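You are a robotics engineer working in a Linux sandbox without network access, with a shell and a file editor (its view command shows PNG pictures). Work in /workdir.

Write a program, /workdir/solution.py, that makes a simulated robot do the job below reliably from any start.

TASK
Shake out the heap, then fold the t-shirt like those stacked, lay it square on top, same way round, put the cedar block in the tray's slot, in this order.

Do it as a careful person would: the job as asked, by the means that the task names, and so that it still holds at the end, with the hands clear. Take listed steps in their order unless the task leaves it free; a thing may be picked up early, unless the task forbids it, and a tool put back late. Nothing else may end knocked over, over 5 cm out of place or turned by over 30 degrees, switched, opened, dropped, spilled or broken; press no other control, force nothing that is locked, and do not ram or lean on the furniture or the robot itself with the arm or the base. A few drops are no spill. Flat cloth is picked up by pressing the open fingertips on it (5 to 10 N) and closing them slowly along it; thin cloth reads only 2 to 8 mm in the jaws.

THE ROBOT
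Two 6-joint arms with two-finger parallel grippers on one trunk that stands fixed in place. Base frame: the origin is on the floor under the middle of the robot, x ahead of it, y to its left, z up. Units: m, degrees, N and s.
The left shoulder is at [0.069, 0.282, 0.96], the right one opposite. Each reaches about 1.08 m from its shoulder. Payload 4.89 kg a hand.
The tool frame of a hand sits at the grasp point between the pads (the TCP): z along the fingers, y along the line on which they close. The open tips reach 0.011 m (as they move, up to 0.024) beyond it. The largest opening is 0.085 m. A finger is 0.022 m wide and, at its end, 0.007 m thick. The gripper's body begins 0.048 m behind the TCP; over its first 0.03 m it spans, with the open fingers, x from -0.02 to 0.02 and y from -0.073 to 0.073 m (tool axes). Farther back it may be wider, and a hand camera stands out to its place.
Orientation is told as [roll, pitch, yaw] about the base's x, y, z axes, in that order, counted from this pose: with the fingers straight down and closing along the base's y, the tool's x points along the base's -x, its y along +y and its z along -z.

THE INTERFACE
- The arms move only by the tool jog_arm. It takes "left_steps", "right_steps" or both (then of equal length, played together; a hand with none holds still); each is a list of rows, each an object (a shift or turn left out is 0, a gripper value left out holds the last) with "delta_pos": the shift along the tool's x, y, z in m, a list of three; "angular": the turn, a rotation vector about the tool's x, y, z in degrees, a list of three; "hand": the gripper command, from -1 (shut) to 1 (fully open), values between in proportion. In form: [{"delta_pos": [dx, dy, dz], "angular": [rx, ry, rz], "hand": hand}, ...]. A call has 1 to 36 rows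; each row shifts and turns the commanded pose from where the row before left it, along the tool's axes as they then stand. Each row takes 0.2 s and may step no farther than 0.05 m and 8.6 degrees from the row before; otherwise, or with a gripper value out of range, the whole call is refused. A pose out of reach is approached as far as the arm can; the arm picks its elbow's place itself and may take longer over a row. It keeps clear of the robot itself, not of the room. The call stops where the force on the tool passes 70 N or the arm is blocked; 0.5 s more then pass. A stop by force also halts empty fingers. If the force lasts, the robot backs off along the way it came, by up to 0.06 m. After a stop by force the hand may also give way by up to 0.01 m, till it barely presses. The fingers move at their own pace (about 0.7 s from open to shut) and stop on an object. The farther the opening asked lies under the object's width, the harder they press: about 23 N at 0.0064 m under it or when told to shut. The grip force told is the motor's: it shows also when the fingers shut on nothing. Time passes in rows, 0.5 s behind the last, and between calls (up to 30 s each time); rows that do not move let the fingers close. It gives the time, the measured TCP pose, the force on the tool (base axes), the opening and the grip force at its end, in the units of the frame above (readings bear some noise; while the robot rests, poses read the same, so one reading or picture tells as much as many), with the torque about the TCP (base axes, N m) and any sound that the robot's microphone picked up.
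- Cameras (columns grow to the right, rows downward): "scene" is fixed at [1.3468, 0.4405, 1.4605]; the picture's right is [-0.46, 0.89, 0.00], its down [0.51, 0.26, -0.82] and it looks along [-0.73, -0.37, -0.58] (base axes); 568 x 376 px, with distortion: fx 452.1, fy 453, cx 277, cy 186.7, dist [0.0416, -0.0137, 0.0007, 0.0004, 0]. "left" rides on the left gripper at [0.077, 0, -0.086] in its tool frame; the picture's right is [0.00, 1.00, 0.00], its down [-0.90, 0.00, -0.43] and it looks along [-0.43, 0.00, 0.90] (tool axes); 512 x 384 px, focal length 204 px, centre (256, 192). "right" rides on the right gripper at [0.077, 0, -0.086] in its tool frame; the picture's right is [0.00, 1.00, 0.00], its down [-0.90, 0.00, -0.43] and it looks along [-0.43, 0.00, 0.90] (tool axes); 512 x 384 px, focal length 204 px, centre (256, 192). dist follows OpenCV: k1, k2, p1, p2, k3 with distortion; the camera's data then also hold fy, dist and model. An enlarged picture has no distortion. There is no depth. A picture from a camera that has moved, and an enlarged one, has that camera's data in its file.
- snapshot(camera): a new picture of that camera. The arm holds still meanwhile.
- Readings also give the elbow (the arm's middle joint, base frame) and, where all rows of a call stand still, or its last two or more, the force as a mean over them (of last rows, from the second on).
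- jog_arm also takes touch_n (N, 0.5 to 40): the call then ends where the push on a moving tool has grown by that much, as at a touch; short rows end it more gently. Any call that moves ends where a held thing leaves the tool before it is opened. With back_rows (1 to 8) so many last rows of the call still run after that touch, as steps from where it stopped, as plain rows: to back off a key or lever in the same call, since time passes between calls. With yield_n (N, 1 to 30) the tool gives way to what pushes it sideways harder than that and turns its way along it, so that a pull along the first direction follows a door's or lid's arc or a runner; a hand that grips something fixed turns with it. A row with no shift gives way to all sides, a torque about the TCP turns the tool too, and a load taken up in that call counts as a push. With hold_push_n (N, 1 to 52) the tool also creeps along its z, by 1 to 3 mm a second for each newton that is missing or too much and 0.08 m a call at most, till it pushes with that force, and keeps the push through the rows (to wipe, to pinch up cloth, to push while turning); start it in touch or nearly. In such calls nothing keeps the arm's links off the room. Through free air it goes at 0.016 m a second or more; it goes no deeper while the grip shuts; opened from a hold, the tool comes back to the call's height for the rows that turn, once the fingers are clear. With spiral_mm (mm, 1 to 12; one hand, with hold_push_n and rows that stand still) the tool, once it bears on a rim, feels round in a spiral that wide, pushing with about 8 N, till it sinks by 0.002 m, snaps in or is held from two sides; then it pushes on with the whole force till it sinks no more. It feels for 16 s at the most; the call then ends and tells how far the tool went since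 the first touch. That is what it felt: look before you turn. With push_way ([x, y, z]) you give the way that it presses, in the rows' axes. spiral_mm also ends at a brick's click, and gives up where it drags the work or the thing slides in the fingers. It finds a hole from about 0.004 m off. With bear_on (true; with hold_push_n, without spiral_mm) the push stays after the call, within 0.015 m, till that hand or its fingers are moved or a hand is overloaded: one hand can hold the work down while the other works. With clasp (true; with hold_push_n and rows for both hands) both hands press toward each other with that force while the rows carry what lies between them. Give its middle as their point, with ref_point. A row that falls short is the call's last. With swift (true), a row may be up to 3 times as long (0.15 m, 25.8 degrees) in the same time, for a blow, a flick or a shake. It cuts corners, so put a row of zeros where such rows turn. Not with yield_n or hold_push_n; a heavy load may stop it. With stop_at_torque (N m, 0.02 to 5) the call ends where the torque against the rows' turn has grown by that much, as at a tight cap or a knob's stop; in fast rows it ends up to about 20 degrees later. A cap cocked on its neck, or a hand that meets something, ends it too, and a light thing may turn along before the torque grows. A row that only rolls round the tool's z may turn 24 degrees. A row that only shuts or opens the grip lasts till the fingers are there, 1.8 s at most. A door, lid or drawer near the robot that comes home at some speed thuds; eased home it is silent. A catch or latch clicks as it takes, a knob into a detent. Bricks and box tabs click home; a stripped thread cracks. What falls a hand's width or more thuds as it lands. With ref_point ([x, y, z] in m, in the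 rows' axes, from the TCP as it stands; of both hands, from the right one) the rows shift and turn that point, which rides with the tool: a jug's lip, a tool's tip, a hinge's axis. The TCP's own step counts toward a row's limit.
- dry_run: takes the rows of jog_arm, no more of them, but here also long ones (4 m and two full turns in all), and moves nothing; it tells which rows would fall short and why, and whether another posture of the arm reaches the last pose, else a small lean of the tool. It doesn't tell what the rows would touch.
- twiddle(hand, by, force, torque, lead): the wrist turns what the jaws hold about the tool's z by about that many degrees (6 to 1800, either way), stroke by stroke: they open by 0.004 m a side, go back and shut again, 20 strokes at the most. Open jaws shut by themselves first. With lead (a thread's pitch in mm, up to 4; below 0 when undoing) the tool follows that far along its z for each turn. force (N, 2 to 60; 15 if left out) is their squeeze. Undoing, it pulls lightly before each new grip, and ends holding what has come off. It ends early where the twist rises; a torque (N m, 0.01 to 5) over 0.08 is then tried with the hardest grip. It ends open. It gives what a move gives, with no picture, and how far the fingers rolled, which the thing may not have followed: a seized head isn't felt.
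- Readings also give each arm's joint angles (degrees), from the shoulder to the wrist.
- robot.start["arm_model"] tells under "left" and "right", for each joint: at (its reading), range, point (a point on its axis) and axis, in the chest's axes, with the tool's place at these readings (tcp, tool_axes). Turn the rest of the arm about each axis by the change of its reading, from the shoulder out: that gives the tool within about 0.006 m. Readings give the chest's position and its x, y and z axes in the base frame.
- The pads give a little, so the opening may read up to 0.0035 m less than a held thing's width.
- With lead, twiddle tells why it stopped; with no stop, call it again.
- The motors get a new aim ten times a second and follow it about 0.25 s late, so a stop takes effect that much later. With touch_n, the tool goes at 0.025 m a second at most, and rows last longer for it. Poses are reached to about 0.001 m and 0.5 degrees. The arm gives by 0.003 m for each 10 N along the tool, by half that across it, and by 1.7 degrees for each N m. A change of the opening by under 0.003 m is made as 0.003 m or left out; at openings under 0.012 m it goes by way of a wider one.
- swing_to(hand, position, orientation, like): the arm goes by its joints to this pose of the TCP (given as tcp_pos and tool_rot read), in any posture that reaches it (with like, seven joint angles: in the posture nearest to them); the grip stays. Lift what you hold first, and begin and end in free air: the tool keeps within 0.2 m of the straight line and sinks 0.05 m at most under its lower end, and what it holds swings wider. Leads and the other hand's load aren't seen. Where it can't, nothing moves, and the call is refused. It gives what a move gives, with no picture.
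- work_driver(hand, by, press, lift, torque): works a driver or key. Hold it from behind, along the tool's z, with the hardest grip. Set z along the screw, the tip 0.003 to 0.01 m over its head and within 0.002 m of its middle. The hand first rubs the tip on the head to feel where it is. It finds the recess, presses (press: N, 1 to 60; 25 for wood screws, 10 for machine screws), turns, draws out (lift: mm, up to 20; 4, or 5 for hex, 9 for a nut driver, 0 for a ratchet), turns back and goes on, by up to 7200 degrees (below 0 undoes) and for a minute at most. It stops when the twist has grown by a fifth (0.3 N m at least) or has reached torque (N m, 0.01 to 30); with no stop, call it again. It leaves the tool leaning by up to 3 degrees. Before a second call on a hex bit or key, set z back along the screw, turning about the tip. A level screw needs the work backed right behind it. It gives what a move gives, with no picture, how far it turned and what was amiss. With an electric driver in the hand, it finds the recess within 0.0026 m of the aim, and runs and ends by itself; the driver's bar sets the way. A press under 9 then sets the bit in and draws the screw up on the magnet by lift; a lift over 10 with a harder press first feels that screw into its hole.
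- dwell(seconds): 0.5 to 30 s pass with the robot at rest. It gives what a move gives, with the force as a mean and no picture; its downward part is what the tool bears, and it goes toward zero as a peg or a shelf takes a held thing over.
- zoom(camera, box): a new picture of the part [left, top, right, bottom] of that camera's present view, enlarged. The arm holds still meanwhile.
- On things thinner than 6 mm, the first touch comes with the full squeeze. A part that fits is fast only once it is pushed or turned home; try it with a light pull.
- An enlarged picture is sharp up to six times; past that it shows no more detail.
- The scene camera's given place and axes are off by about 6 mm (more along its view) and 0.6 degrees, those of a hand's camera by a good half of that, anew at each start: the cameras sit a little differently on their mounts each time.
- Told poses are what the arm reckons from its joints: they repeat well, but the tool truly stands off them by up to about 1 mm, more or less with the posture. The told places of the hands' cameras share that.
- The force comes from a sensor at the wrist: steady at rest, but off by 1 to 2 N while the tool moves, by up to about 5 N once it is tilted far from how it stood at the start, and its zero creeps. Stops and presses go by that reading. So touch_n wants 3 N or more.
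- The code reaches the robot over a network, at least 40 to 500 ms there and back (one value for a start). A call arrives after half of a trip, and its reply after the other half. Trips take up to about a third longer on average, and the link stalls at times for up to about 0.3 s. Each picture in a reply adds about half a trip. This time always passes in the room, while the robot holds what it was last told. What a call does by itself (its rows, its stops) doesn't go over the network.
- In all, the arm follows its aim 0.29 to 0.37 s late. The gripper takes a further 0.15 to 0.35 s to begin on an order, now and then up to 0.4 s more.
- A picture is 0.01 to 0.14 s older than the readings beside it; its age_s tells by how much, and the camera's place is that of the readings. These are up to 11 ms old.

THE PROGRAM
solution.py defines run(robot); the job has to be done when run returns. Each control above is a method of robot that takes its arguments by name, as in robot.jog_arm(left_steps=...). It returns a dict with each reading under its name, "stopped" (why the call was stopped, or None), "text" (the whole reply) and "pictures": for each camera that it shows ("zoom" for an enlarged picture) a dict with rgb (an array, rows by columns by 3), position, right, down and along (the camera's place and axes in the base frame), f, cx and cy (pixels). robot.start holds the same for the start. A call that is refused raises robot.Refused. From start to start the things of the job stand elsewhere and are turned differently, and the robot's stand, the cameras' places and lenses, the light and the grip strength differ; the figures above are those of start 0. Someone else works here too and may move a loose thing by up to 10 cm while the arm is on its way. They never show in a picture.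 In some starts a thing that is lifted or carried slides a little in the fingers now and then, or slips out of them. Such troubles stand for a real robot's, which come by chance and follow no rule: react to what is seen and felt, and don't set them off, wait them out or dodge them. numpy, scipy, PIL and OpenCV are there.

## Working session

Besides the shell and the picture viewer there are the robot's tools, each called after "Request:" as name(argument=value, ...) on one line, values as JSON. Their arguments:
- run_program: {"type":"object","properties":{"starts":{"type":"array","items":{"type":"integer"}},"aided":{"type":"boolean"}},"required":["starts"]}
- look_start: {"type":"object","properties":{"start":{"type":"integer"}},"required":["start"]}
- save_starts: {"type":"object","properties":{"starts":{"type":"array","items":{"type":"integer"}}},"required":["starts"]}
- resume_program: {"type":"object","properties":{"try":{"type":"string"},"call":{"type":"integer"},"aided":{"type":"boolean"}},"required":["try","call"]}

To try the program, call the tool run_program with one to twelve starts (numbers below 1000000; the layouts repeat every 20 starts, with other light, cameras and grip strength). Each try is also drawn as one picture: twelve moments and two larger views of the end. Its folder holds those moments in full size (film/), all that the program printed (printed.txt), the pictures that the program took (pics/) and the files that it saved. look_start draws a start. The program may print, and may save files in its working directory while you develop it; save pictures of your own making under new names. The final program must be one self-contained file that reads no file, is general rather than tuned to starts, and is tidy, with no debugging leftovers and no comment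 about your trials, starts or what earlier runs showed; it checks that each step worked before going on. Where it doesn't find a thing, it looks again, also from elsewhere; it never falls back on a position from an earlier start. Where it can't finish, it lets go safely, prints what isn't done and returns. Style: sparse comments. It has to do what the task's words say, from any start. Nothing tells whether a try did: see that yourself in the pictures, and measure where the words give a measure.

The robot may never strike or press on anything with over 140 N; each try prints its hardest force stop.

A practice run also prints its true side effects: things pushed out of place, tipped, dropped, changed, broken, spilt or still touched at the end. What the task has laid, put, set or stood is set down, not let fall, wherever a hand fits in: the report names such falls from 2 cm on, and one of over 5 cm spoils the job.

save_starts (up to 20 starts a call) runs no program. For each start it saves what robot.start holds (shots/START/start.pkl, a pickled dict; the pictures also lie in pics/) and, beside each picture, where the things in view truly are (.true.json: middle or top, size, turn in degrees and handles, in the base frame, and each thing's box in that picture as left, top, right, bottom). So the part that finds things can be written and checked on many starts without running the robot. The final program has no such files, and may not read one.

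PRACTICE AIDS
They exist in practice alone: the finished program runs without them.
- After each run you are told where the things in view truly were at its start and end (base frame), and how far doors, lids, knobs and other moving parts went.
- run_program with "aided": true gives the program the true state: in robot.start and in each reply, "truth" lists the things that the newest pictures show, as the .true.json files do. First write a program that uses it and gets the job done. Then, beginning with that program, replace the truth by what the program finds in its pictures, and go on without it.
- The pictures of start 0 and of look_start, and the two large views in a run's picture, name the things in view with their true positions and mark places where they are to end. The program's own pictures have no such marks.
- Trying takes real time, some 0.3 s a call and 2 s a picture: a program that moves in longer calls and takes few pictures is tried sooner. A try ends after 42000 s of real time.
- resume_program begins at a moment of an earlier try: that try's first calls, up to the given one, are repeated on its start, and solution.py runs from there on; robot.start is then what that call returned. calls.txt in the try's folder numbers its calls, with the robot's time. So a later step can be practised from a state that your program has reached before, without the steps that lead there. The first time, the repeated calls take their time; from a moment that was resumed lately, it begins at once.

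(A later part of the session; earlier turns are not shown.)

```bash
cd /workdir; cat dev/see.py; cat dev/build.sh; cat dev/crop.py dev/mont.py
```

```text
class Plan:
    """A picture redrawn from above on a level plane; rows run along x, columns along y."""

    def __init__(self, pic, z, low=(0.4, -0.6), high=(1.12, 0.85), res=0.002):
        self.low, self.res, self.eye = vec(*low), res, vec(*pic['position'])
        self.xy = np.stack(np.meshgrid(*(np.arange(a, b, res) for a, b in zip(low, high)), indexing='ij'), -1)
        rays = np.dstack([self.xy, np.full(self.xy.shape[:2], z)]) - self.eye
        depth = np.maximum(rays @ vec(*pic['along']), 1e-3)
        u = pic['cx'] - 0.5 + pic['f'] * (rays @ vec(*pic['right'])) / depth
        v = pic['cy'] - 0.5 + pic['f'] * (rays @ vec(*pic['down'])) / depth
        rgb = pic['rgb'].astype(np.float32)
        logs = np.log(cv2.remap(rgb, u.astype(np.float32), v.astype(np.float32), cv2.INTER_LINEAR,
                                borderMode=cv2.BORDER_REPLICATE) + 4)
        self.seen = (u > 0) & (v > 0) & (u < rgb.shape[1] - 1) & (v < rgb.shape[0] - 1)
        self.light = logs[..., 1]
        hue = cv2.GaussianBlur(logs[..., ::2] - logs[..., 1:2], (0, 0), 0.8)
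        bright = self.seen & (self.light >= np.median(self.light[self.seen]))
        self.tint = hue - np.median(hue[bright], axis=0)
        self.seen &= self.light > np.median(self.light[bright]) - 1.1

    def read(self, image, points):
        cells = np.moveaxis((np.asarray(points) - self.low) / self.res, -1, 0)
        return ndimage.map_coordinates(image, cells, order=1, mode='nearest')

    def share(self, tint):
        """How much of this tint each cell has: 0 on the bare table, 1 on the thing."""
        return self.tint @ tint / (tint @ tint)

    def like(self, tint):
        share = self.share(tint)
        stray = np.linalg.norm(self.tint - share[..., None] * tint, axis=-1)
        return (share > 0.5) & (stray < 0.1 + 0.3 * share * np.linalg.norm(tint))

    def patches(self, mask, least):
        mask = ndimage.binary_fill_holes(ndimage.binary_opening(mask, iterations=2))
        labels, count = ndimage.label(mask)
        sizes = np.bincount(labels.ravel())[1:] * self.res ** 2
        return [Patch(self, labels == k + 1) for k in np.argsort(-sizes) if sizes[k] >= least]


class Patch:
    """One connected region of a plan."""

    def __init__(self, plan, mask):
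        self.plan, self.mask = plan, mask
        self.points = plan.xy[mask]
        self.area = len(self.points) * plan.res ** 2
        self.middle = self.points.mean(0)
        self.tint = np.median(plan.tint[mask], axis=0)
        rim = max(cv2.findContours(mask.astype(np.uint8), cv2.RETR_EXTERNAL, cv2.CHAIN_APPROX_NONE)[0], key=len)
        self.rim = plan.low + rim[:, 0, ::-1] * plan.res
        self._field = None

    def outside(self, points):
        """Signed distance from the outline, negative within."""
        if self._field is None:
            self._field = signed_distance(self.mask) * self.plan.res
        return lookup(self._field, (points - self.plan.low) / self.plan.res)

    def box(self):
        """Middle, size and turn of the rectangle that fits best; the turn lies within 45 degrees of x."""
        def fit(turn):
            low, high = np.percentile(self.rim @ axes(turn), [8, 92], axis=0)
            local = self.rim @ axes(turn)
            return np.minimum(np.abs(np.maximum(low - local, local - high).max(1)), 0.008).mean(), low, high

        turn = min(np.arange(-45, 45, 0.5), key=lambda t: fit(t)[0])
        _, low, high = fit(turn)
        return axes(turn) @ (low + high) / 2, high - low + self.plan.res, turn

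    def lengthwise(self):
        """The heading of the patch's long axis, counted away from the robot."""
        way = np.linalg.eigh(np.cov(self.points.T))[1][:, 1]
        return heading(way * np.sign(way[0]))

    def extent(self, frame):
        """Lowest and highest coordinates of the patch in this frame."""
        return np.percentile(self.points @ frame, [0.3, 99.7], axis=0)

    def edge(self, point, out, span=0.04):
        """The outermost point of the patch on the line through this point, or None."""
        line = point + np.arange(-span, span, 0.001)[:, None] * out
        within = np.flatnonzero(self.outside(line) < 0)
        return line[within[-1]] if len(within) else None

    def ends(self):
        hull = cv2.convexHull(self.rim.astype(np.float32))[:, 0].astype(float)
        spans = np.linalg.norm(hull[:, None] - hull[None], axis=-1)
        return [hull[k] for k in np.unravel_index(spans.argmax(), spans.shape)]

    def inward(self, tip, depth):
        """A point that lies so far inside a tip of the outline."""
        near = self.points[np.linalg.norm(self.points - tip, axis=1) < 0.04]
        return tip + depth * unit(near.mean(0) - tip)


def signed_distance(mask):
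    return np.where(mask, 0.5 - ndimage.distance_transform_edt(mask), ndimage.distance_transform_edt(~mask) - 0.5)


def lookup(field, cells):
    i = np.clip(cells[..., 0] + 0.5, 0, field.shape[0] - 1).astype(int)
    j = np.clip(cells[..., 1] + 0.5, 0, field.shape[1] - 1).astype(int)
    return field[i, j]


def level_height(pics, low, high, heights):
    """The height at which two views of a region agree best."""
    def agreement(z):
        plans = [Plan(p, z, low, high, 0.004) for p in pics]
        seen = plans[0].seen & plans[1].seen
        a, b = ((cv2.GaussianBlur(p.light, (0, 0), 1) - cv2.GaussianBlur(p.light, (0, 0), 4))[seen] for p in plans)
        a, b = np.clip(a, -0.04, 0.04), np.clip(b, -0.04, 0.04)
        return a @ b / (np.linalg.norm(a) * np.linalg.norm(b) + 1e-9)

    return max(heights, key=agreement)


class Tee:
    """The flat shirt's outline in its own frame: down from the top of the collar, and across."""
    LENGTH, HALF = 0.385, 0.141
    SIDE_LINE = np.array([(0.02, 0), (0.015, 0.028), (0, 0.047), (0.041, 0.122), (0.107, 0.227), (0.178, 0.171),
                          (0.162, HALF), (LENGTH, HALF), (LENGTH, 0)])
    OUTLINE = np.vstack([SIDE_LINE, SIDE_LINE[-2:0:-1] * (1, -1)])
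    MIDDLE, PRINT = vec(0.19, 0), vec(0.12, 0)
    HEM, SHOULDERS, SIDES, CUFFS = (np.array([(u, v), (u, -v)]) for u, v in ((LENGTH, HALF), (0.035, 0.11), (0.27, HALF), (0.107, 0.227)))
    CORNER, RES = vec(-0.2, -0.4), 0.002

    def __init__(self):
        mask = np.zeros((400, 400), np.uint8)
        cv2.fillPoly(mask, [np.round((self.OUTLINE - self.CORNER)[:, ::-1] / self.RES * 16).astype(np.int32)], 1, shift=4)
        self.field = signed_distance(mask > 0) * self.RES + self.RES / 2
        legs = zip(self.OUTLINE, np.roll(self.OUTLINE, -1, 0))
        self.rim = np.vstack([np.linspace(a, b, 1 + int(np.linalg.norm(b - a) / 0.03), endpoint=False) for a, b in legs])
        self.weight = np.where(np.abs(self.rim[:, 1]) > self.HALF + 0.005, 0.3, 1.0)

    def outside(self, local):
        return lookup(self.field, (local - self.CORNER) / self.RES)

    def misfit(self, patch, rim, guesses):
        """guesses: rows of middle x, y, turn, and a fold line as its normal's angle and its offset from the patch's middle."""
        x, y, turn, angle, offset = (guesses[:, k, None] for k in range(5))
        c, s = np.cos(turn), np.sin(turn)
        normal = np.stack([np.cos(angle), np.sin(angle)], -1)

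        def beyond(p):
            return ((p - patch.middle) * normal).sum(-1) - offset

        def local(p):
            dx, dy = p[..., 0] - x, p[..., 1] - y
            return np.stack([c * dx + s * dy, c * dy - s * dx], -1) + self.MIDDLE

        past = beyond(rim[None])
        mirrored = rim - 2 * (past[..., None] - 0.005) * normal
        seen = np.maximum(np.minimum(self.outside(local(rim[None])), self.outside(local(mirrored))), past)
        u, v = (self.rim - self.MIDDLE).T
        own = np.stack([x + c * u - s * v, y + s * u + c * v], -1)
        past = beyond(own)
        own = own - (np.maximum(past, 0) + np.maximum(past - 0.01, 0))[..., None] * normal
        return (np.minimum(np.abs(seen), 0.025).mean(1)
                + np.clip(patch.outside(own), 0, 0.025) @ self.weight / self.weight.sum())

    def fit(self, patch):
        """The best way to explain a patch as this shirt, flat or folded once."""
        rng = np.random.default_rng(0)
        coarse, fine = (patch.rim[np.linspace(0, len(patch.rim) - 1, n).astype(int)] for n in (40, 120))
        hull = cv2.approxPolyDP(cv2.convexHull(patch.rim.astype(np.float32)), 0.012, True)[:, 0]
        folds = [(0.0, 1.0)]
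        for a, b in zip(hull, np.roll(hull, -1, 0)):
            if np.linalg.norm(b - a) > 0.16:
                normal = unit([b[1] - a[1], a[0] - b[0]])
                normal *= np.sign((a - patch.middle) @ normal)
                folds.append((math.atan2(normal[1], normal[0]), (a - patch.middle) @ normal))
        steps = np.arange(-0.12, 0.121, 0.02)
        grid = np.stack(np.meshgrid(steps, steps, np.radians(np.arange(0, 360, 10))), -1).reshape(-1, 3) + at(patch.middle, 0)
        results = []
        for fold in folds:
            guesses = np.hstack([grid, np.tile(fold, (len(grid), 1))])
            costs = self.misfit(patch, coarse, guesses)
            for _ in range(3):
                best, spread = guesses[costs.argmin()], vec(0.012, 0.012, 0.08, 0.04, 0.008)
                costs[np.cos(guesses[:, 2] - best[2]) > 0.9] = 1
                for _ in range(10):
                    tries = best + spread * rng.standard_normal((80, 5))
                    best = tries[np.argsort(self.misfit(patch, fine, tries))[:8]].mean(0)
                    spread = spread * 0.72
                results.append(Lie(self, patch, best, self.misfit(patch, fine, best[None])[0], fold[1] == 1))
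        flat = [lie for lie in results if lie.flat and lie.misfit < 0.011 and lie.off(self.HEM, self.SHOULDERS, self.SIDES) < 0.016]
        return min(flat or [lie for lie in results if not lie.flat] or results, key=lambda lie: lie.misfit)


class Lie:
    """How the shirt lies: its frame on the table and the one fold that it may have."""

    def __init__(self, tee, patch, guess, misfit, flat):
        self.tee, self.patch, self.misfit, self.flat = tee, patch, misfit, flat
        self.frame = axes(math.degrees(guess[2]))
        self.origin = guess[:2] - self.frame @ tee.MIDDLE
        self.normal = vec(math.cos(guess[3]), math.sin(guess[3]))
        self.offset = guess[4] + patch.middle @ self.normal

    def past(self, points):
        return points @ self.normal - self.offset

    def mirror(self, points):
        return points - 2 * (self.past(points)[..., None] - 0.005) * self.normal

    def place(self, own):
        """Where points of the shirt's own frame lie."""
        points = self.origin + np.asarray(own) @ self.frame.T
        return np.where(self.past(points)[..., None] > 0.005, self.mirror(points), points)

    def own(self, points):
        return (points - self.origin) @ self.frame

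    def off(self, *own):
        """How far these points of the outline lie from the outline that is seen, at most."""
        return np.abs(self.patch.outside(self.place(np.vstack(own)))).max()

    def single(self, own):
        """Whether these points have no other part of the shirt over or under them."""
        points = self.place(own)
        twin = np.maximum(self.tee.outside(self.own(points)), self.tee.outside(self.own(self.mirror(points))))
        return ((twin > 0.012) & (self.past(points) < -0.015)).all()

    def free(self, own):
        return self.misfit < 0.011 and self.single(own) and self.off(own) < 0.018

    def front_up(self, tint):
        """Whether the body lies front up, going by the print on the chest; None if that is covered."""
        steps = np.arange(-0.028, 0.03, 0.004)
        points = self.place(self.tee.PRINT + np.array(list(itertools.product(steps, steps))))
        points = points[self.past(points) < -0.012]
        shows = (self.patch.plan.read(self.patch.plan.share(tint), points) < 0.45).sum() > 0.2 * len(points)
        if self.past(self.origin + self.frame @ self.tee.PRINT) > 0:
            return not shows
        return bool(shows) if shows or self.single(self.tee.PRINT[None]) else None


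def table_edge(plan, y_range):
    """Where along x the floor gives way to the table."""
    columns = (plan.xy[0, :, 1] > y_range[0]) & (plan.xy[0, :, 1] < y_range[1])
    cues = np.dstack([plan.light, 2 * plan.tint])[:, columns]
    steps = np.linalg.norm(np.median(cues[6:] - cues[:-6], axis=1), axis=-1)
    rows = plan.xy[3:-3, 0, 0]
    return rows[np.argmax(ndimage.gaussian_filter1d(steps, 1.5) * (rows < 0.72))]


def find_slot(plan, middle, turn, sideways):
    """The walled slot at one of these offsets beside a point: its middle, its turn and how clearly it shows."""
    half = SLOT / 2 + WALL / 2
    along, across = np.linspace(-0.9, 0.9, 25) * half[0], np.linspace(-0.7, 0.7, 6) * half[1]
    sides = [(np.c_[along, np.full(25, s * half[1])], vec(0, s), 1.0) for s in (1, -1)]
    sides += [(np.c_[np.full(6, s * half[0]), across], vec(s, 0), 0.5) for s in (1, -1)]

    def contrast(centres, angle):
        frame, total = axes(angle), 0
        for line, out, weight in sides:
            top, inner, outer = (plan.read(plan.light, centres[:, None] + (line + d * out) @ frame.T) for d in (0, -0.006, 0.006))
            total = total + weight * np.clip(2 * top - inner - outer, -0.3, 0.4).mean(1)
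        return total / 3

    offsets = np.array([(u, v) for u in np.arange(-0.03, 0.031, 0.003) for v in sideways])
    centres = middle + offsets @ axes(turn).T
    scores = {angle: contrast(centres, angle) for angle in turn + np.arange(-7, 7.1, 1)}
    angle = max(scores, key=lambda a: scores[a].max())
    return centres[scores[angle].argmax()], angle, scores[angle].max()


def find_block(plan):
    """Middle and heading of the small red-brown block, or None."""
    mask = (plan.tint[..., 0] > 0.18) & (np.abs(plan.tint[..., 1]) < 0.2) & plan.seen
    found = []
    for patch in plan.patches(mask, 0.0012):
        middle, size, turn = patch.box()
        error = np.abs(np.sort(size)[::-1] - BLOCK[:2]).sum()
        if error < 0.03 and patch.area > 0.75 * size.prod():
            found.append((error, middle, turn + (90 if size[1] > size[0] else 0)))
    return min(found, key=lambda f: f[0])[1:] if found else None
#!/bin/sh
cd /workdir; cat dev/core.py dev/devlog.py dev/see.py dev/job.py "$@" > solution.py; python3 -m py_compile solution.py && rm -rf __pycache__
import sys; sys.path.insert(0,'/workdir/dev')
from tools import *
def crop(path,P,r=0.17,size=400):
    c=load(path); uv=project(c,np.array(P,float)); d=np.linalg.norm(np.array(P)-c['position']); h=r*c['f']/d
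    M=np.array([[size/2/h,0,size/2-uv[0]*size/2/h],[0,size/2/h,size*0.4-uv[1]*size/2/h]])
    im=cv2.warpAffine(c['rgb'][:,:,::-1].copy(),M,(size,int(size*0.8)),flags=cv2.INTER_CUBIC)
    t=path.split('/')[-2][-7:]+' '+os.path.basename(path)[:-4]
    cv2.putText(im,t,(4,14),0,0.45,(0,0,0),3);cv2.putText(im,t,(4,14),0,0.45,(255,255,255),1)
    return im
def grid(ims,cols,out):
    h=max(i.shape[0] for i in ims);w=max(i.shape[1] for i in ims)
    ims=[cv2.copyMakeBorder(i,0,h-i.shape[0],0,w-i.shape[1],0) for i in ims]
    while len(ims)%cols: ims.append(np.zeros_like(ims[0]))
    cv2.imwrite(out,np.vstack([np.hstack(ims[k:k+cols]) for k in range(0,len(ims),cols)]))
def g(r,s,pat): return sorted(glob.glob(f'/workdir/runs/{r}_start{s}/p*{pat}*.png'))
import sys,cv2,numpy as np
def mont(ims,cols,out=None,labels=None,scale=1):
    ims=[cv2.imread(i) if isinstance(i,str) else i for i in ims]
    if scale!=1: ims=[cv2.resize(i,None,fx=scale,fy=scale,interpolation=cv2.INTER_AREA if scale<1 else cv2.INTER_CUBIC) for i in ims]
    h=max(i.shape[0] for i in ims);w=max(i.shape[1] for i in ims)
    rows=(len(ims)+cols-1)//cols
    M=np.zeros((rows*h,cols*w,3),np.uint8)
    for k,i in enumerate(ims):
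        if i.ndim==2:i=cv2.cvtColor(i,cv2.COLOR_GRAY2BGR)
        i=i.copy()
        if labels: cv2.putText(i,str(labels[k]),(4,16),0,0.55,(0,0,0),3);cv2.putText(i,str(labels[k]),(4,16),0,0.55,(0,255,255),1)
        M[k//cols*h:k//cols*h+i.shape[0],k%cols*w:k%cols*w+i.shape[1]]=i
    if out: cv2.imwrite(out,M)
    return M
if __name__=='__main__':
    import os
    out=sys.argv[1];cols=int(sys.argv[2]);sc=float(sys.argv[3]);f=sys.argv[4:]
    mont(f,cols,out,[os.path.basename(x)[:-4] for x in f],sc)
```

Request:
run_program(starts=[0,1,2,3,7,8], aided=true)

```text
start 0: the program ran to its end; ended at 247 s after 94 calls; force stops 0; side effects: child tee is still touched; picture: runs/010_start0/film.png
truly, at the start (base frame, m): yellow t-shirt middle [0.821, 0.065, 0.887], its own corners (two of the hem, then the upper outer ends) [[0.888, 0.097, 0.854], [0.819, 0.099, 0.852], [0.757, 0.137, 0.855], [0.856, -0.025, 0.855]], the middle of its top edge [0.758, 0.02, 0.859], 18% lying open; cedar block middle [0.726, -0.266, 0.86], turned -108.0 degrees; tray's slot top [0.772, 0.398, 0.858], turned -94.0 degrees; folded green t-shirt middle [0.782, 0.549, 0.909], turned -93.0 degrees; wooden tray middle [0.779, 0.507, 0.859], turned -94.0 degrees; folded white t-shirt middle [0.784, 0.554, 0.888], turned -92.0 degrees; folded blue t-shirt middle [0.778, 0.548, 0.868], turned -95.0 degrees
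truly, at the end (base frame, m): yellow t-shirt middle [0.788, 0.054, 1.105], its own corners (two of the hem, then the upper outer ends) [[0.785, 0.211, 1.299], [0.787, -0.061, 1.294], [0.812, -0.103, 0.996], [0.824, 0.218, 0.975]], the middle of its top edge [0.777, 0.041, 0.928], 13% lying open; cedar block middle [0.726, -0.266, 0.86], turned -108.0 degrees; tray's slot top [0.772, 0.398, 0.858], turned -94.0 degrees; eyelet press lever middle [1.045, -0.23, 1.149], turned to -0.0 degrees (shut 0.0, open 50.0)
truly, parts that move: eyelet press lever turns from 0 (shut) to 50 (open) degrees: -0 at the start, -0 to -0 on the way, -0 at the end; work table second drawer slides from 0 (shut) to 296 (open) mm: 0 at the start, 0 to 0 on the way, 0 at the end; work table third drawer slides from 0 (shut) to 296 (open) mm: 0 at the start, 0 to 0 on the way, 0 at the end; eyelet press ram slides from 0 (shut) to 22 (open) mm: -0 at the start, -0 to -0 on the way, -0 at the end; label printer power switch turns from -7 (shut) to 7 (open) degrees: -7 at the start, -7 to -7 on the way, -7 at the end; heat press heat dial turns from 0 (shut) to 180 (open) degrees: 0 at the start, 0 to 0 on the way, 0 at the end; work table fourth drawer slides from 0 (shut) to 296 (open) mm: 0 at the start, 0 to 0 on the way, 0 at the end; label printer lid turns from 0 (shut) to 100 (open) degrees: -0 at the start, -0 to -0 on the way, -0 at the end
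Spreading the shirt again: the left hand holds no cloth
cap

start 1: the program ran to its end; ended at 246 s after 95 calls; force stops 0; side effects: child tee is still touched; picture: runs/010_start1/film.png
truly, at the start (base frame, m): yellow t-shirt middle [0.819, 0.076, 0.887], its own corners (two of the hem, then the upper outer ends) [[0.752, 0.043, 0.854], [0.821, 0.041, 0.852], [0.883, 0.003, 0.855], [0.784, 0.165, 0.855]], the middle of its top edge [0.882, 0.12, 0.859], 18% lying open; cedar block middle [0.704, -0.244, 0.86], turned -66.0 degrees; tray's slot top [0.773, 0.376, 0.858], turned -83.0 degrees
truly, at the end (base frame, m): yellow t-shirt middle [0.771, 0.039, 0.862], its own corners (two of the hem, then the upper outer ends) [[0.815, -0.056, 0.852], [0.78, -0.173, 0.894], [0.783, 0.012, 0.851], [0.8, 0.249, 0.857]], the middle of its top edge [0.697, 0.169, 0.852], 48% lying open; cedar block middle [0.704, -0.244, 0.86], turned -66.0 degrees; tray's slot top [0.773, 0.376, 0.858], turned -83.0 degrees; eyelet press ram middle [1.07, -0.23, 0.959], slid to -0.0 (shut 0.0, open 0.022); blank coaster middle [0.82, -0.52, 0.852], turned 96.0 degrees; eyelet press lever middle [1.045, -0.23, 1.149], turned to -0.0 degrees (shut 0.0, open 50.0); transfer sheet middle [0.69, -0.59, 0.851], its own corners [[0.74, -0.64, 0.85], [0.74, -0.54, 0.85], [0.64, -0.54, 0.85], [0.64, -0.64, 0.85]], 100% lying open; blank coaster middle [0.82, -0.625, 0.852], turned 93.0 degrees
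truly, parts that move: eyelet press lever turns from 0 (shut) to 50 (open) degrees: -0 at the start, -0 to -0 on the way, -0 at the end; work table second drawer slides from 0 (shut) to 296 (open) mm: 0 at the start, 0 to 0 on the way, 0 at the end; work table third drawer slides from 0 (shut) to 296 (open) mm: 0 at the start, 0 to 0 on the way, 0 at the end; eyelet press ram slides from 0 (shut) to 22 (open) mm: -0 at the start, -0 to -0 on the way, -0 at the end; label printer power switch turns from -7 (shut) to 7 (open) degrees: -7 at the start, -7 to -7 on the way, -7 at the end; heat press heat dial turns from 0 (shut) to 180 (open) degrees: 0 at the start, 0 to 0 on the way, 0 at the end; work table fourth drawer slides from 0 (shut) to 296 (open) mm: 0 at the start, 0 to 0 on the way, 0 at the end
Spreading the shirt again: the left hand holds no cloth
Spreading the shirt again: the left hand holds no cloth
Spreading the shirt again: the right hand holds no cloth
Spreading the shirt again: the right hand holds no cloth
Spreading the shirt again: the left hand holds no cloth
Spreading the shirt again: the left hand holds no cloth
cap

start 2: the program ran to its end; ended at 247 s after 109 calls; force stops 0; side effects: bundle tray was pushed out of place; picture: runs/010_start2/film.png
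truly, at the start (base frame, m): yellow t-shirt middle [0.821, 0.065, 0.887], its own corners (two of the hem, then the upper outer ends) [[0.888, 0.097, 0.854], [0.819, 0.099, 0.852], [0.757, 0.137, 0.855], [0.856, -0.025, 0.855]], the middle of its top edge [0.758, 0.02, 0.859], 18% lying open; cedar block middle [0.709, -0.27, 0.86], turned -120.0 degrees; tray's slot top [0.768, 0.395, 0.858], turned -92.0 degrees
truly, at the end (base frame, m): yellow t-shirt middle [0.706, 0.048, 0.865], its own corners (two of the hem, then the upper outer ends) [[0.612, 0.042, 0.86], [0.621, 0.032, 0.854], [0.706, 0.013, 0.87], [0.712, 0.094, 0.865]], the middle of its top edge [0.611, 0.038, 0.852], 25% lying open; cedar block middle [0.709, -0.27, 0.86], turned -120.0 degrees; tray's slot top [0.748, 0.2, 0.858], turned -92.0 degrees; folded green t-shirt middle [0.753, 0.351, 0.909], turned -92.0 degrees; wooden tray middle [0.751, 0.309, 0.859], turned -92.0 degrees; folded white t-shirt middle [0.755, 0.356, 0.888], turned -91.0 degrees; folded blue t-shirt middle [0.749, 0.35, 0.868], turned -93.0 degrees; work table second drawer middle [0.775, 0.395, 0.704], slid to 0.0 (shut 0.0, open 0.296); work table third drawer middle [0.775, -0.095, 0.704], slid to 0.0 (shut 0.0, open 0.296); eyelet press lever middle [1.045, -0.23, 1.149], turned to -0.0 degrees (shut 0.0, open 50.0)
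truly, parts that move: eyelet press lever turns from 0 (shut) to 50 (open) degrees: -0 at the start, -0 to -0 on the way, -0 at the end; work table second drawer slides from 0 (shut) to 296 (open) mm: 0 at the start, 0 to 0 on the way, 0 at the end; work table third drawer slides from 0 (shut) to 296 (open) mm: 0 at the start, 0 to 0 on the way, 0 at the end; eyelet press ram slides from 0 (shut) to 22 (open) mm: -0 at the start, -0 to -0 on the way, -0 at the end; label printer power switch turns from -7 (shut) to 7 (open) degrees: -7 at the start, -7 to -7 on the way, -7 at the end; label printer lid turns from 0 (shut) to 100 (open) degrees: -0 at the start, -0 to -0 on the way, -0 at the end
cap

start 3: the program ran to its end; ended at 249 s after 91 calls; force stops 0; side effects: child tee is still touched; picture: runs/010_start3/film.png
truly, at the start (base frame, m): yellow t-shirt middle [0.821, 0.065, 0.887], its own corners (two of the hem, then the upper outer ends) [[0.888, 0.097, 0.854], [0.819, 0.099, 0.852], [0.757, 0.137, 0.855], [0.856, -0.025, 0.855]], the middle of its top edge [0.758, 0.02, 0.859], 18% lying open; cedar block middle [0.72, -0.248, 0.86], turned -103.0 degrees; tray's slot top [0.742, 0.384, 0.858], turned -98.0 degrees; folded green t-shirt middle [0.763, 0.534, 0.909], turned -98.0 degrees; wooden tray middle [0.757, 0.492, 0.859], turned -98.0 degrees
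truly, at the end (base frame, m): yellow t-shirt middle [0.829, 0.05, 0.855], its own corners (two of the hem, then the upper outer ends) [[0.981, 0.192, 0.863], [0.977, -0.092, 0.862], [0.727, -0.163, 0.858], [0.732, 0.24, 0.857]], the middle of its top edge [0.649, 0.054, 0.852], 88% lying open; cedar block middle [0.72, -0.248, 0.86], turned -103.0 degrees; tray's slot top [0.742, 0.384, 0.858], turned -98.0 degrees; wooden tray middle [0.757, 0.492, 0.859], turned -98.0 degrees; folded blue t-shirt middle [0.758, 0.533, 0.868], turned -99.0 degrees; folded green t-shirt middle [0.763, 0.534, 0.909], turned -98.0 degrees; folded white t-shirt middle [0.764, 0.538, 0.888], turned -97.0 degrees; eyelet press ram middle [1.07, -0.23, 0.959], slid to -0.0 (shut 0.0, open 0.022)
truly, parts that move: eyelet press lever turns from 0 (shut) to 50 (open) degrees: -0 at the start, -0 to -0 on the way, -0 at the end; work table second drawer slides from 0 (shut) to 296 (open) mm: 0 at the start, 0 to 0 on the way, 0 at the end; work table third drawer slides from 0 (shut) to 296 (open) mm: 0 at the start, 0 to 0 on the way, 0 at the end; eyelet press ram slides from 0 (shut) to 22 (open) mm: -0 at the start, -0 to -0 on the way, -0 at the end; label printer power switch turns from -7 (shut) to 7 (open) degrees: -7 at the start, -7 to -7 on the way, -7 at the end; heat press heat dial turns from 0 (shut) to 180 (open) degrees: 0 at the start, 0 to 0 on the way, 0 at the end; work table fourth drawer slides from 0 (shut) to 296 (open) mm: 0 at the start, 0 to 0 on the way, 0 at the end; label printer lid turns from 0 (shut) to 100 (open) degrees: -0 at the start, -0 to -0 on the way, -0 at the end
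Spreading the shirt again: the left hand holds no cloth
cap

start 7: the program ran to its end; ended at 195 s after 94 calls; force stops 0; side effects: bundle tray was pushed out of place; picture: runs/010_start7/film.png
truly, at the start (base frame, m): yellow t-shirt middle [0.819, 0.076, 0.887], its own corners (two of the hem, then the upper outer ends) [[0.752, 0.043, 0.854], [0.821, 0.041, 0.852], [0.883, 0.003, 0.855], [0.784, 0.165, 0.855]], the middle of its top edge [0.882, 0.12, 0.859], 18% lying open; cedar block middle [0.713, -0.248, 0.86], turned -107.0 degrees; tray's slot top [0.767, 0.395, 0.858], turned -92.0 degrees
truly, at the end (base frame, m): yellow t-shirt middle [0.733, 0.36, 0.933], its own corners (two of the hem, then the upper outer ends) [[0.826, 0.407, 0.93], [0.811, 0.27, 0.92], [0.736, 0.324, 0.924], [0.762, 0.404, 0.933]], the middle of its top edge [0.829, 0.35, 0.922], 28% lying open; cedar block middle [0.713, -0.248, 0.86], turned -107.0 degrees; tray's slot top [0.731, 0.213, 0.858], turned -92.0 degrees; folded green t-shirt middle [0.738, 0.364, 0.909], turned -92.0 degrees; folded white t-shirt middle [0.739, 0.369, 0.888], turned -91.0 degrees; folded blue t-shirt middle [0.733, 0.363, 0.868], turned -94.0 degrees; wooden tray middle [0.736, 0.322, 0.859], turned -92.0 degrees; eyelet press lever middle [1.045, -0.23, 1.149], turned to -0.0 degrees (shut 0.0, open 50.0); work table second drawer middle [0.775, 0.395, 0.704], slid to 0.0 (shut 0.0, open 0.296)
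truly, parts that move: eyelet press lever turns from 0 (shut) to 50 (open) degrees: -0 at the start, -0 to -0 on the way, -0 at the end; work table second drawer slides from 0 (shut) to 296 (open) mm: 0 at the start, 0 to 0 on the way, 0 at the end; work table third drawer slides from 0 (shut) to 296 (open) mm: 0 at the start, 0 to 0 on the way, 0 at the end; eyelet press ram slides from 0 (shut) to 22 (open) mm: -0 at the start, -0 to -0 on the way, -0 at the end; label printer power switch turns from -7 (shut) to 7 (open) degrees: -7 at the start, -7 to -7 on the way, -7 at the end; label printer lid turns from 0 (shut) to 100 (open) degrees: -0 at the start, -0 to -0 on the way, -0 at the end; heat press heat dial turns from 0 (shut) to 180 (open) degrees: 0 at the start, 0 to 0 on the way, 0 at the end

start 8: the program ran to its end; ended at 216 s after 96 calls; force stops 0; side effects: bundle tray was pushed out of place; picture: runs/010_start8/film.png
truly, at the start (base frame, m): yellow t-shirt middle [0.819, 0.076, 0.887], its own corners (two of the hem, then the upper outer ends) [[0.752, 0.043, 0.854], [0.821, 0.041, 0.852], [0.883, 0.003, 0.855], [0.784, 0.165, 0.855]], the middle of its top edge [0.882, 0.12, 0.859], 18% lying open; cedar block middle [0.71, -0.234, 0.86], turned -75.0 degrees; tray's slot top [0.758, 0.366, 0.858], turned -96.0 degrees; folded green t-shirt middle [0.775, 0.516, 0.909], turned -96.0 degrees
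truly, at the end (base frame, m): yellow t-shirt middle [0.723, 0.368, 0.932], its own corners (two of the hem, then the upper outer ends) [[0.83, 0.427, 0.925], [0.815, 0.272, 0.928], [0.733, 0.337, 0.923], [0.729, 0.417, 0.939]], the middle of its top edge [0.816, 0.364, 0.925], 30% lying open; cedar block middle [0.71, -0.234, 0.86], turned -75.0 degrees; tray's slot top [0.723, 0.214, 0.858], turned -96.0 degrees; folded green t-shirt middle [0.739, 0.364, 0.909], turned -96.0 degrees; folded white t-shirt middle [0.74, 0.369, 0.888], turned -95.0 degrees; folded blue t-shirt middle [0.734, 0.363, 0.868], turned -97.0 degrees; wooden tray middle [0.734, 0.322, 0.859], turned -96.0 degrees; eyelet press lever middle [1.045, -0.23, 1.149], turned to -0.0 degrees (shut 0.0, open 50.0); work table second drawer middle [0.775, 0.395, 0.704], slid to 0.0 (shut 0.0, open 0.296)
truly, parts that move: eyelet press lever turns from 0 (shut) to 50 (open) degrees: -0 at the start, -0 to -0 on the way, -0 at the end; work table third drawer slides from 0 (shut) to 296 (open) mm: 0 at the start, 0 to 0 on the way, 0 at the end; work table second drawer slides from 0 (shut) to 296 (open) mm: 0 at the start, 0 to 0 on the way, 0 at the end; eyelet press ram slides from 0 (shut) to 22 (open) mm: -0 at the start, -0 to -0 on the way, -0 at the end; label printer power switch turns from -7 (shut) to 7 (open) degrees: -7 at the start, -7 to -7 on the way, -7 at the end; label printer lid turns from 0 (shut) to 100 (open) degrees: -0 at the start, -0 to -0 on the way, -0 at the end; heat press heat dial turns from 0 (shut) to 180 (open) degrees: 0 at the start, 0 to 0 on the way, 0 at the end
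```

```bash
cd /workdir; for s in 0 1 2 3 7 8; do echo "== $s"; grep -E '^(STATE|TROUBLE|FOLD|TRAY|STACKED)' runs/010_start$s/log.txt | cut -c1-230; done
```

```text
== 0
STATE misfit 33.258 area 0.022 flat True origin [0.688, -0.23] d [0.266, 0.964] front True sh False hem False off [0.111, 0.129, 0.274]
STATE misfit 11.489 area 0.055 flat False origin [0.436, 0.156] d [0.854, -0.521] front True sh False hem False off [0.007, 0.047, 0.039]
TROUBLE the left hand holds no cloth
STATE misfit 15.133 area 0.053 flat False origin [0.763, 0.237] d [0.46, -0.888] front None sh False hem False off [0.016, 0.064, 0.081]
STATE misfit 4.524 area 0.085 flat False origin [0.523, 0.025] d [1.0, 0.019] front True sh False hem True off [0.002, 0.005, 0.023]
STATE misfit 7.932 area 0.105 flat False origin [0.644, 0.055] d [0.999, -0.05] front False sh True hem False off [0.005, 0.005, 0.032]
STATE misfit 10.893 area 0.108 flat True origin [0.587, 0.032] d [0.999, 0.049] front False sh True hem True off [0.007, 0.001, 0.015]
== 1
STATE misfit 32.691 area 0.022 flat True origin [1.139, 0.154] d [-0.998, -0.058] front True sh False hem False off [0.107, 0.132, 0.287]
TROUBLE the left hand holds no cloth
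STATE misfit 16.674 area 0.046 flat False origin [0.823, -0.156] d [0.023, 1.0] front True sh False hem False off [0.002, 0.011, 0.112]
TROUBLE the left hand holds no cloth
STATE misfit 17.619 area 0.048 flat False origin [0.748, -0.163] d [-0.224, 0.975] front None sh False hem False off [0.016, 0.006, 0.087]
TROUBLE the right hand holds no cloth
STATE misfit 17.53 area 0.049 flat False origin [0.727, 0.284] d [-0.067, -0.998] front True sh False hem False off [0.003, 0.058, 0.104]
TROUBLE the right hand holds no cloth
STATE misfit 15.181 area 0.053 flat False origin [0.808, 0.289] d [-0.375, -0.927] front None sh False hem False off [0.015, 0.045, 0.097]
TROUBLE the left hand holds no cloth
STATE misfit 13.196 area 0.059 flat False origin [0.859, 0.266] d [0.089, -0.996] front True sh False hem False off [0.003, 0.027, 0.083]
TROUBLE the left hand holds no cloth
== 2
STATE misfit 33.048 area 0.022 flat True origin [0.683, -0.229] d [0.272, 0.962] front True sh False hem False off [0.111, 0.129, 0.272]
STATE misfit 4.268 area 0.076 flat False origin [0.482, 0.021] d [1.0, -0.003] front True sh False hem True off [0.005, 0.005, 0.023]
STATE misfit 7.249 area 0.109 flat True origin [0.626, 0.058] d [1.0, -0.023] front False sh True hem True off [0.007, 0.003, 0.064]
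STATE misfit 5.573 area 0.112 flat True origin [0.617, 0.045] d [1.0, 0.01] front False sh True hem True off [0.014, 0.003, 0.043]
STATE misfit 5.104 area 0.111 flat False origin [0.627, 0.052] d [1.0, -0.014] front False sh True hem False off [0.016, 0.003, 0.041]
STATE misfit 6.179 area 0.111 flat True origin [0.592, 0.044] d [1.0, 0.014] front False sh True hem True off [0.007, 0.001, 0.045]
FOLD1 4.013 [0.593, 0.052] [1.0, 0.001]
FOLD2 [0.794, 0.045] [0.374, 0.168] -2.0
FOLD3 [0.699, 0.047] [0.188, 0.172] 0.0 1.587
== 3
STATE misfit 33.269 area 0.022 flat True origin [1.018, 0.337] d [-0.372, -0.928] front True sh False hem False off [0.116, 0.134, 0.213]
STATE misfit 11.241 area 0.058 flat False origin [0.425, 0.17] d [0.831, -0.557] front True sh False hem False off [0.012, 0.074, 0.068]
TROUBLE the left hand holds no cloth
STATE misfit 18.492 area 0.046 flat False origin [0.718, -0.175] d [-0.104, 0.995] front False sh False hem False off [0.005, 0.009, 0.083]
STATE misfit 3.552 area 0.085 flat False origin [0.517, 0.034] d [1.0, 0.005] front None sh False hem True off [0.003, 0.005, 0.019]
STATE misfit 6.808 area 0.113 flat True origin [0.617, 0.048] d [1.0, 0.013] front True sh True hem True off [0.002, 0.005, 0.05]
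STATE misfit 5.514 area 0.106 flat False origin [0.644, 0.062] d [0.999, -0.039] front False sh True hem False off [0.007, 0.001, 0.027]
== 7
STATE misfit 32.684 area 0.022 flat True origin [1.142, 0.165] d [-0.997, -0.078] front True sh False hem False off [0.11, 0.133, 0.289]
STATE misfit 5.846 area 0.071 flat False origin [0.48, 0.047] d [0.992, 0.125] front False sh False hem True off [0.015, 0.003, 0.036]
STATE misfit 6.779 area 0.111 flat True origin [0.618, 0.034] d [1.0, 0.026] front False sh True hem True off [0.005, 0.003, 0.049]
STATE misfit 5.527 area 0.112 flat True origin [0.619, 0.056] d [0.999, -0.034] front False sh True hem True off [0.002, 0.003, 0.045]
FOLD1 4.03 [0.623, 0.063] [0.998, -0.058]
FOLD2 [0.826, 0.051] [0.377, 0.165] -3.5
FOLD3 [0.729, 0.054] [0.189, 0.177] -5.0 -2.779
TRAY [-0.035, -0.183] ([0.737, 0.363], -2.0) ([0.733, 0.213], -2.5)
STACKED [0.737, 0.361] [0.188, 0.183] -3.5 ([0.737, 0.363], -2.0)
== 8
STATE misfit 33.009 area 0.022 flat True origin [1.139, 0.165] d [-0.997, -0.08] front True sh False hem False off [0.106, 0.131, 0.288]
STATE misfit 4.0 area 0.077 flat False origin [0.477, 0.027] d [0.993, 0.122] front False sh False hem True off [0.002, 0.005, 0.005]
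STATE misfit 6.579 area 0.113 flat True origin [0.61, 0.04] d [1.0, 0.006] front False sh True hem True off [0.001, 0.003, 0.043]
STATE misfit 5.946 area 0.114 flat True origin [0.615, 0.055] d [1.0, -0.012] front False sh True hem True off [0.006, 0.005, 0.041]
FOLD1 4.211 [0.618, 0.059] [0.999, -0.034]
FOLD2 [0.824, 0.057] [0.382, 0.168] 0.5
FOLD3 [0.711, 0.048] [0.199, 0.18] 1.0 2.077
TRAY [-0.035, -0.153] ([0.735, 0.366], -6.0) ([0.722, 0.214], -6.0)
STACKED [0.726, 0.361] [0.191, 0.193] -5.0 ([0.735, 0.366], -6.0)
```

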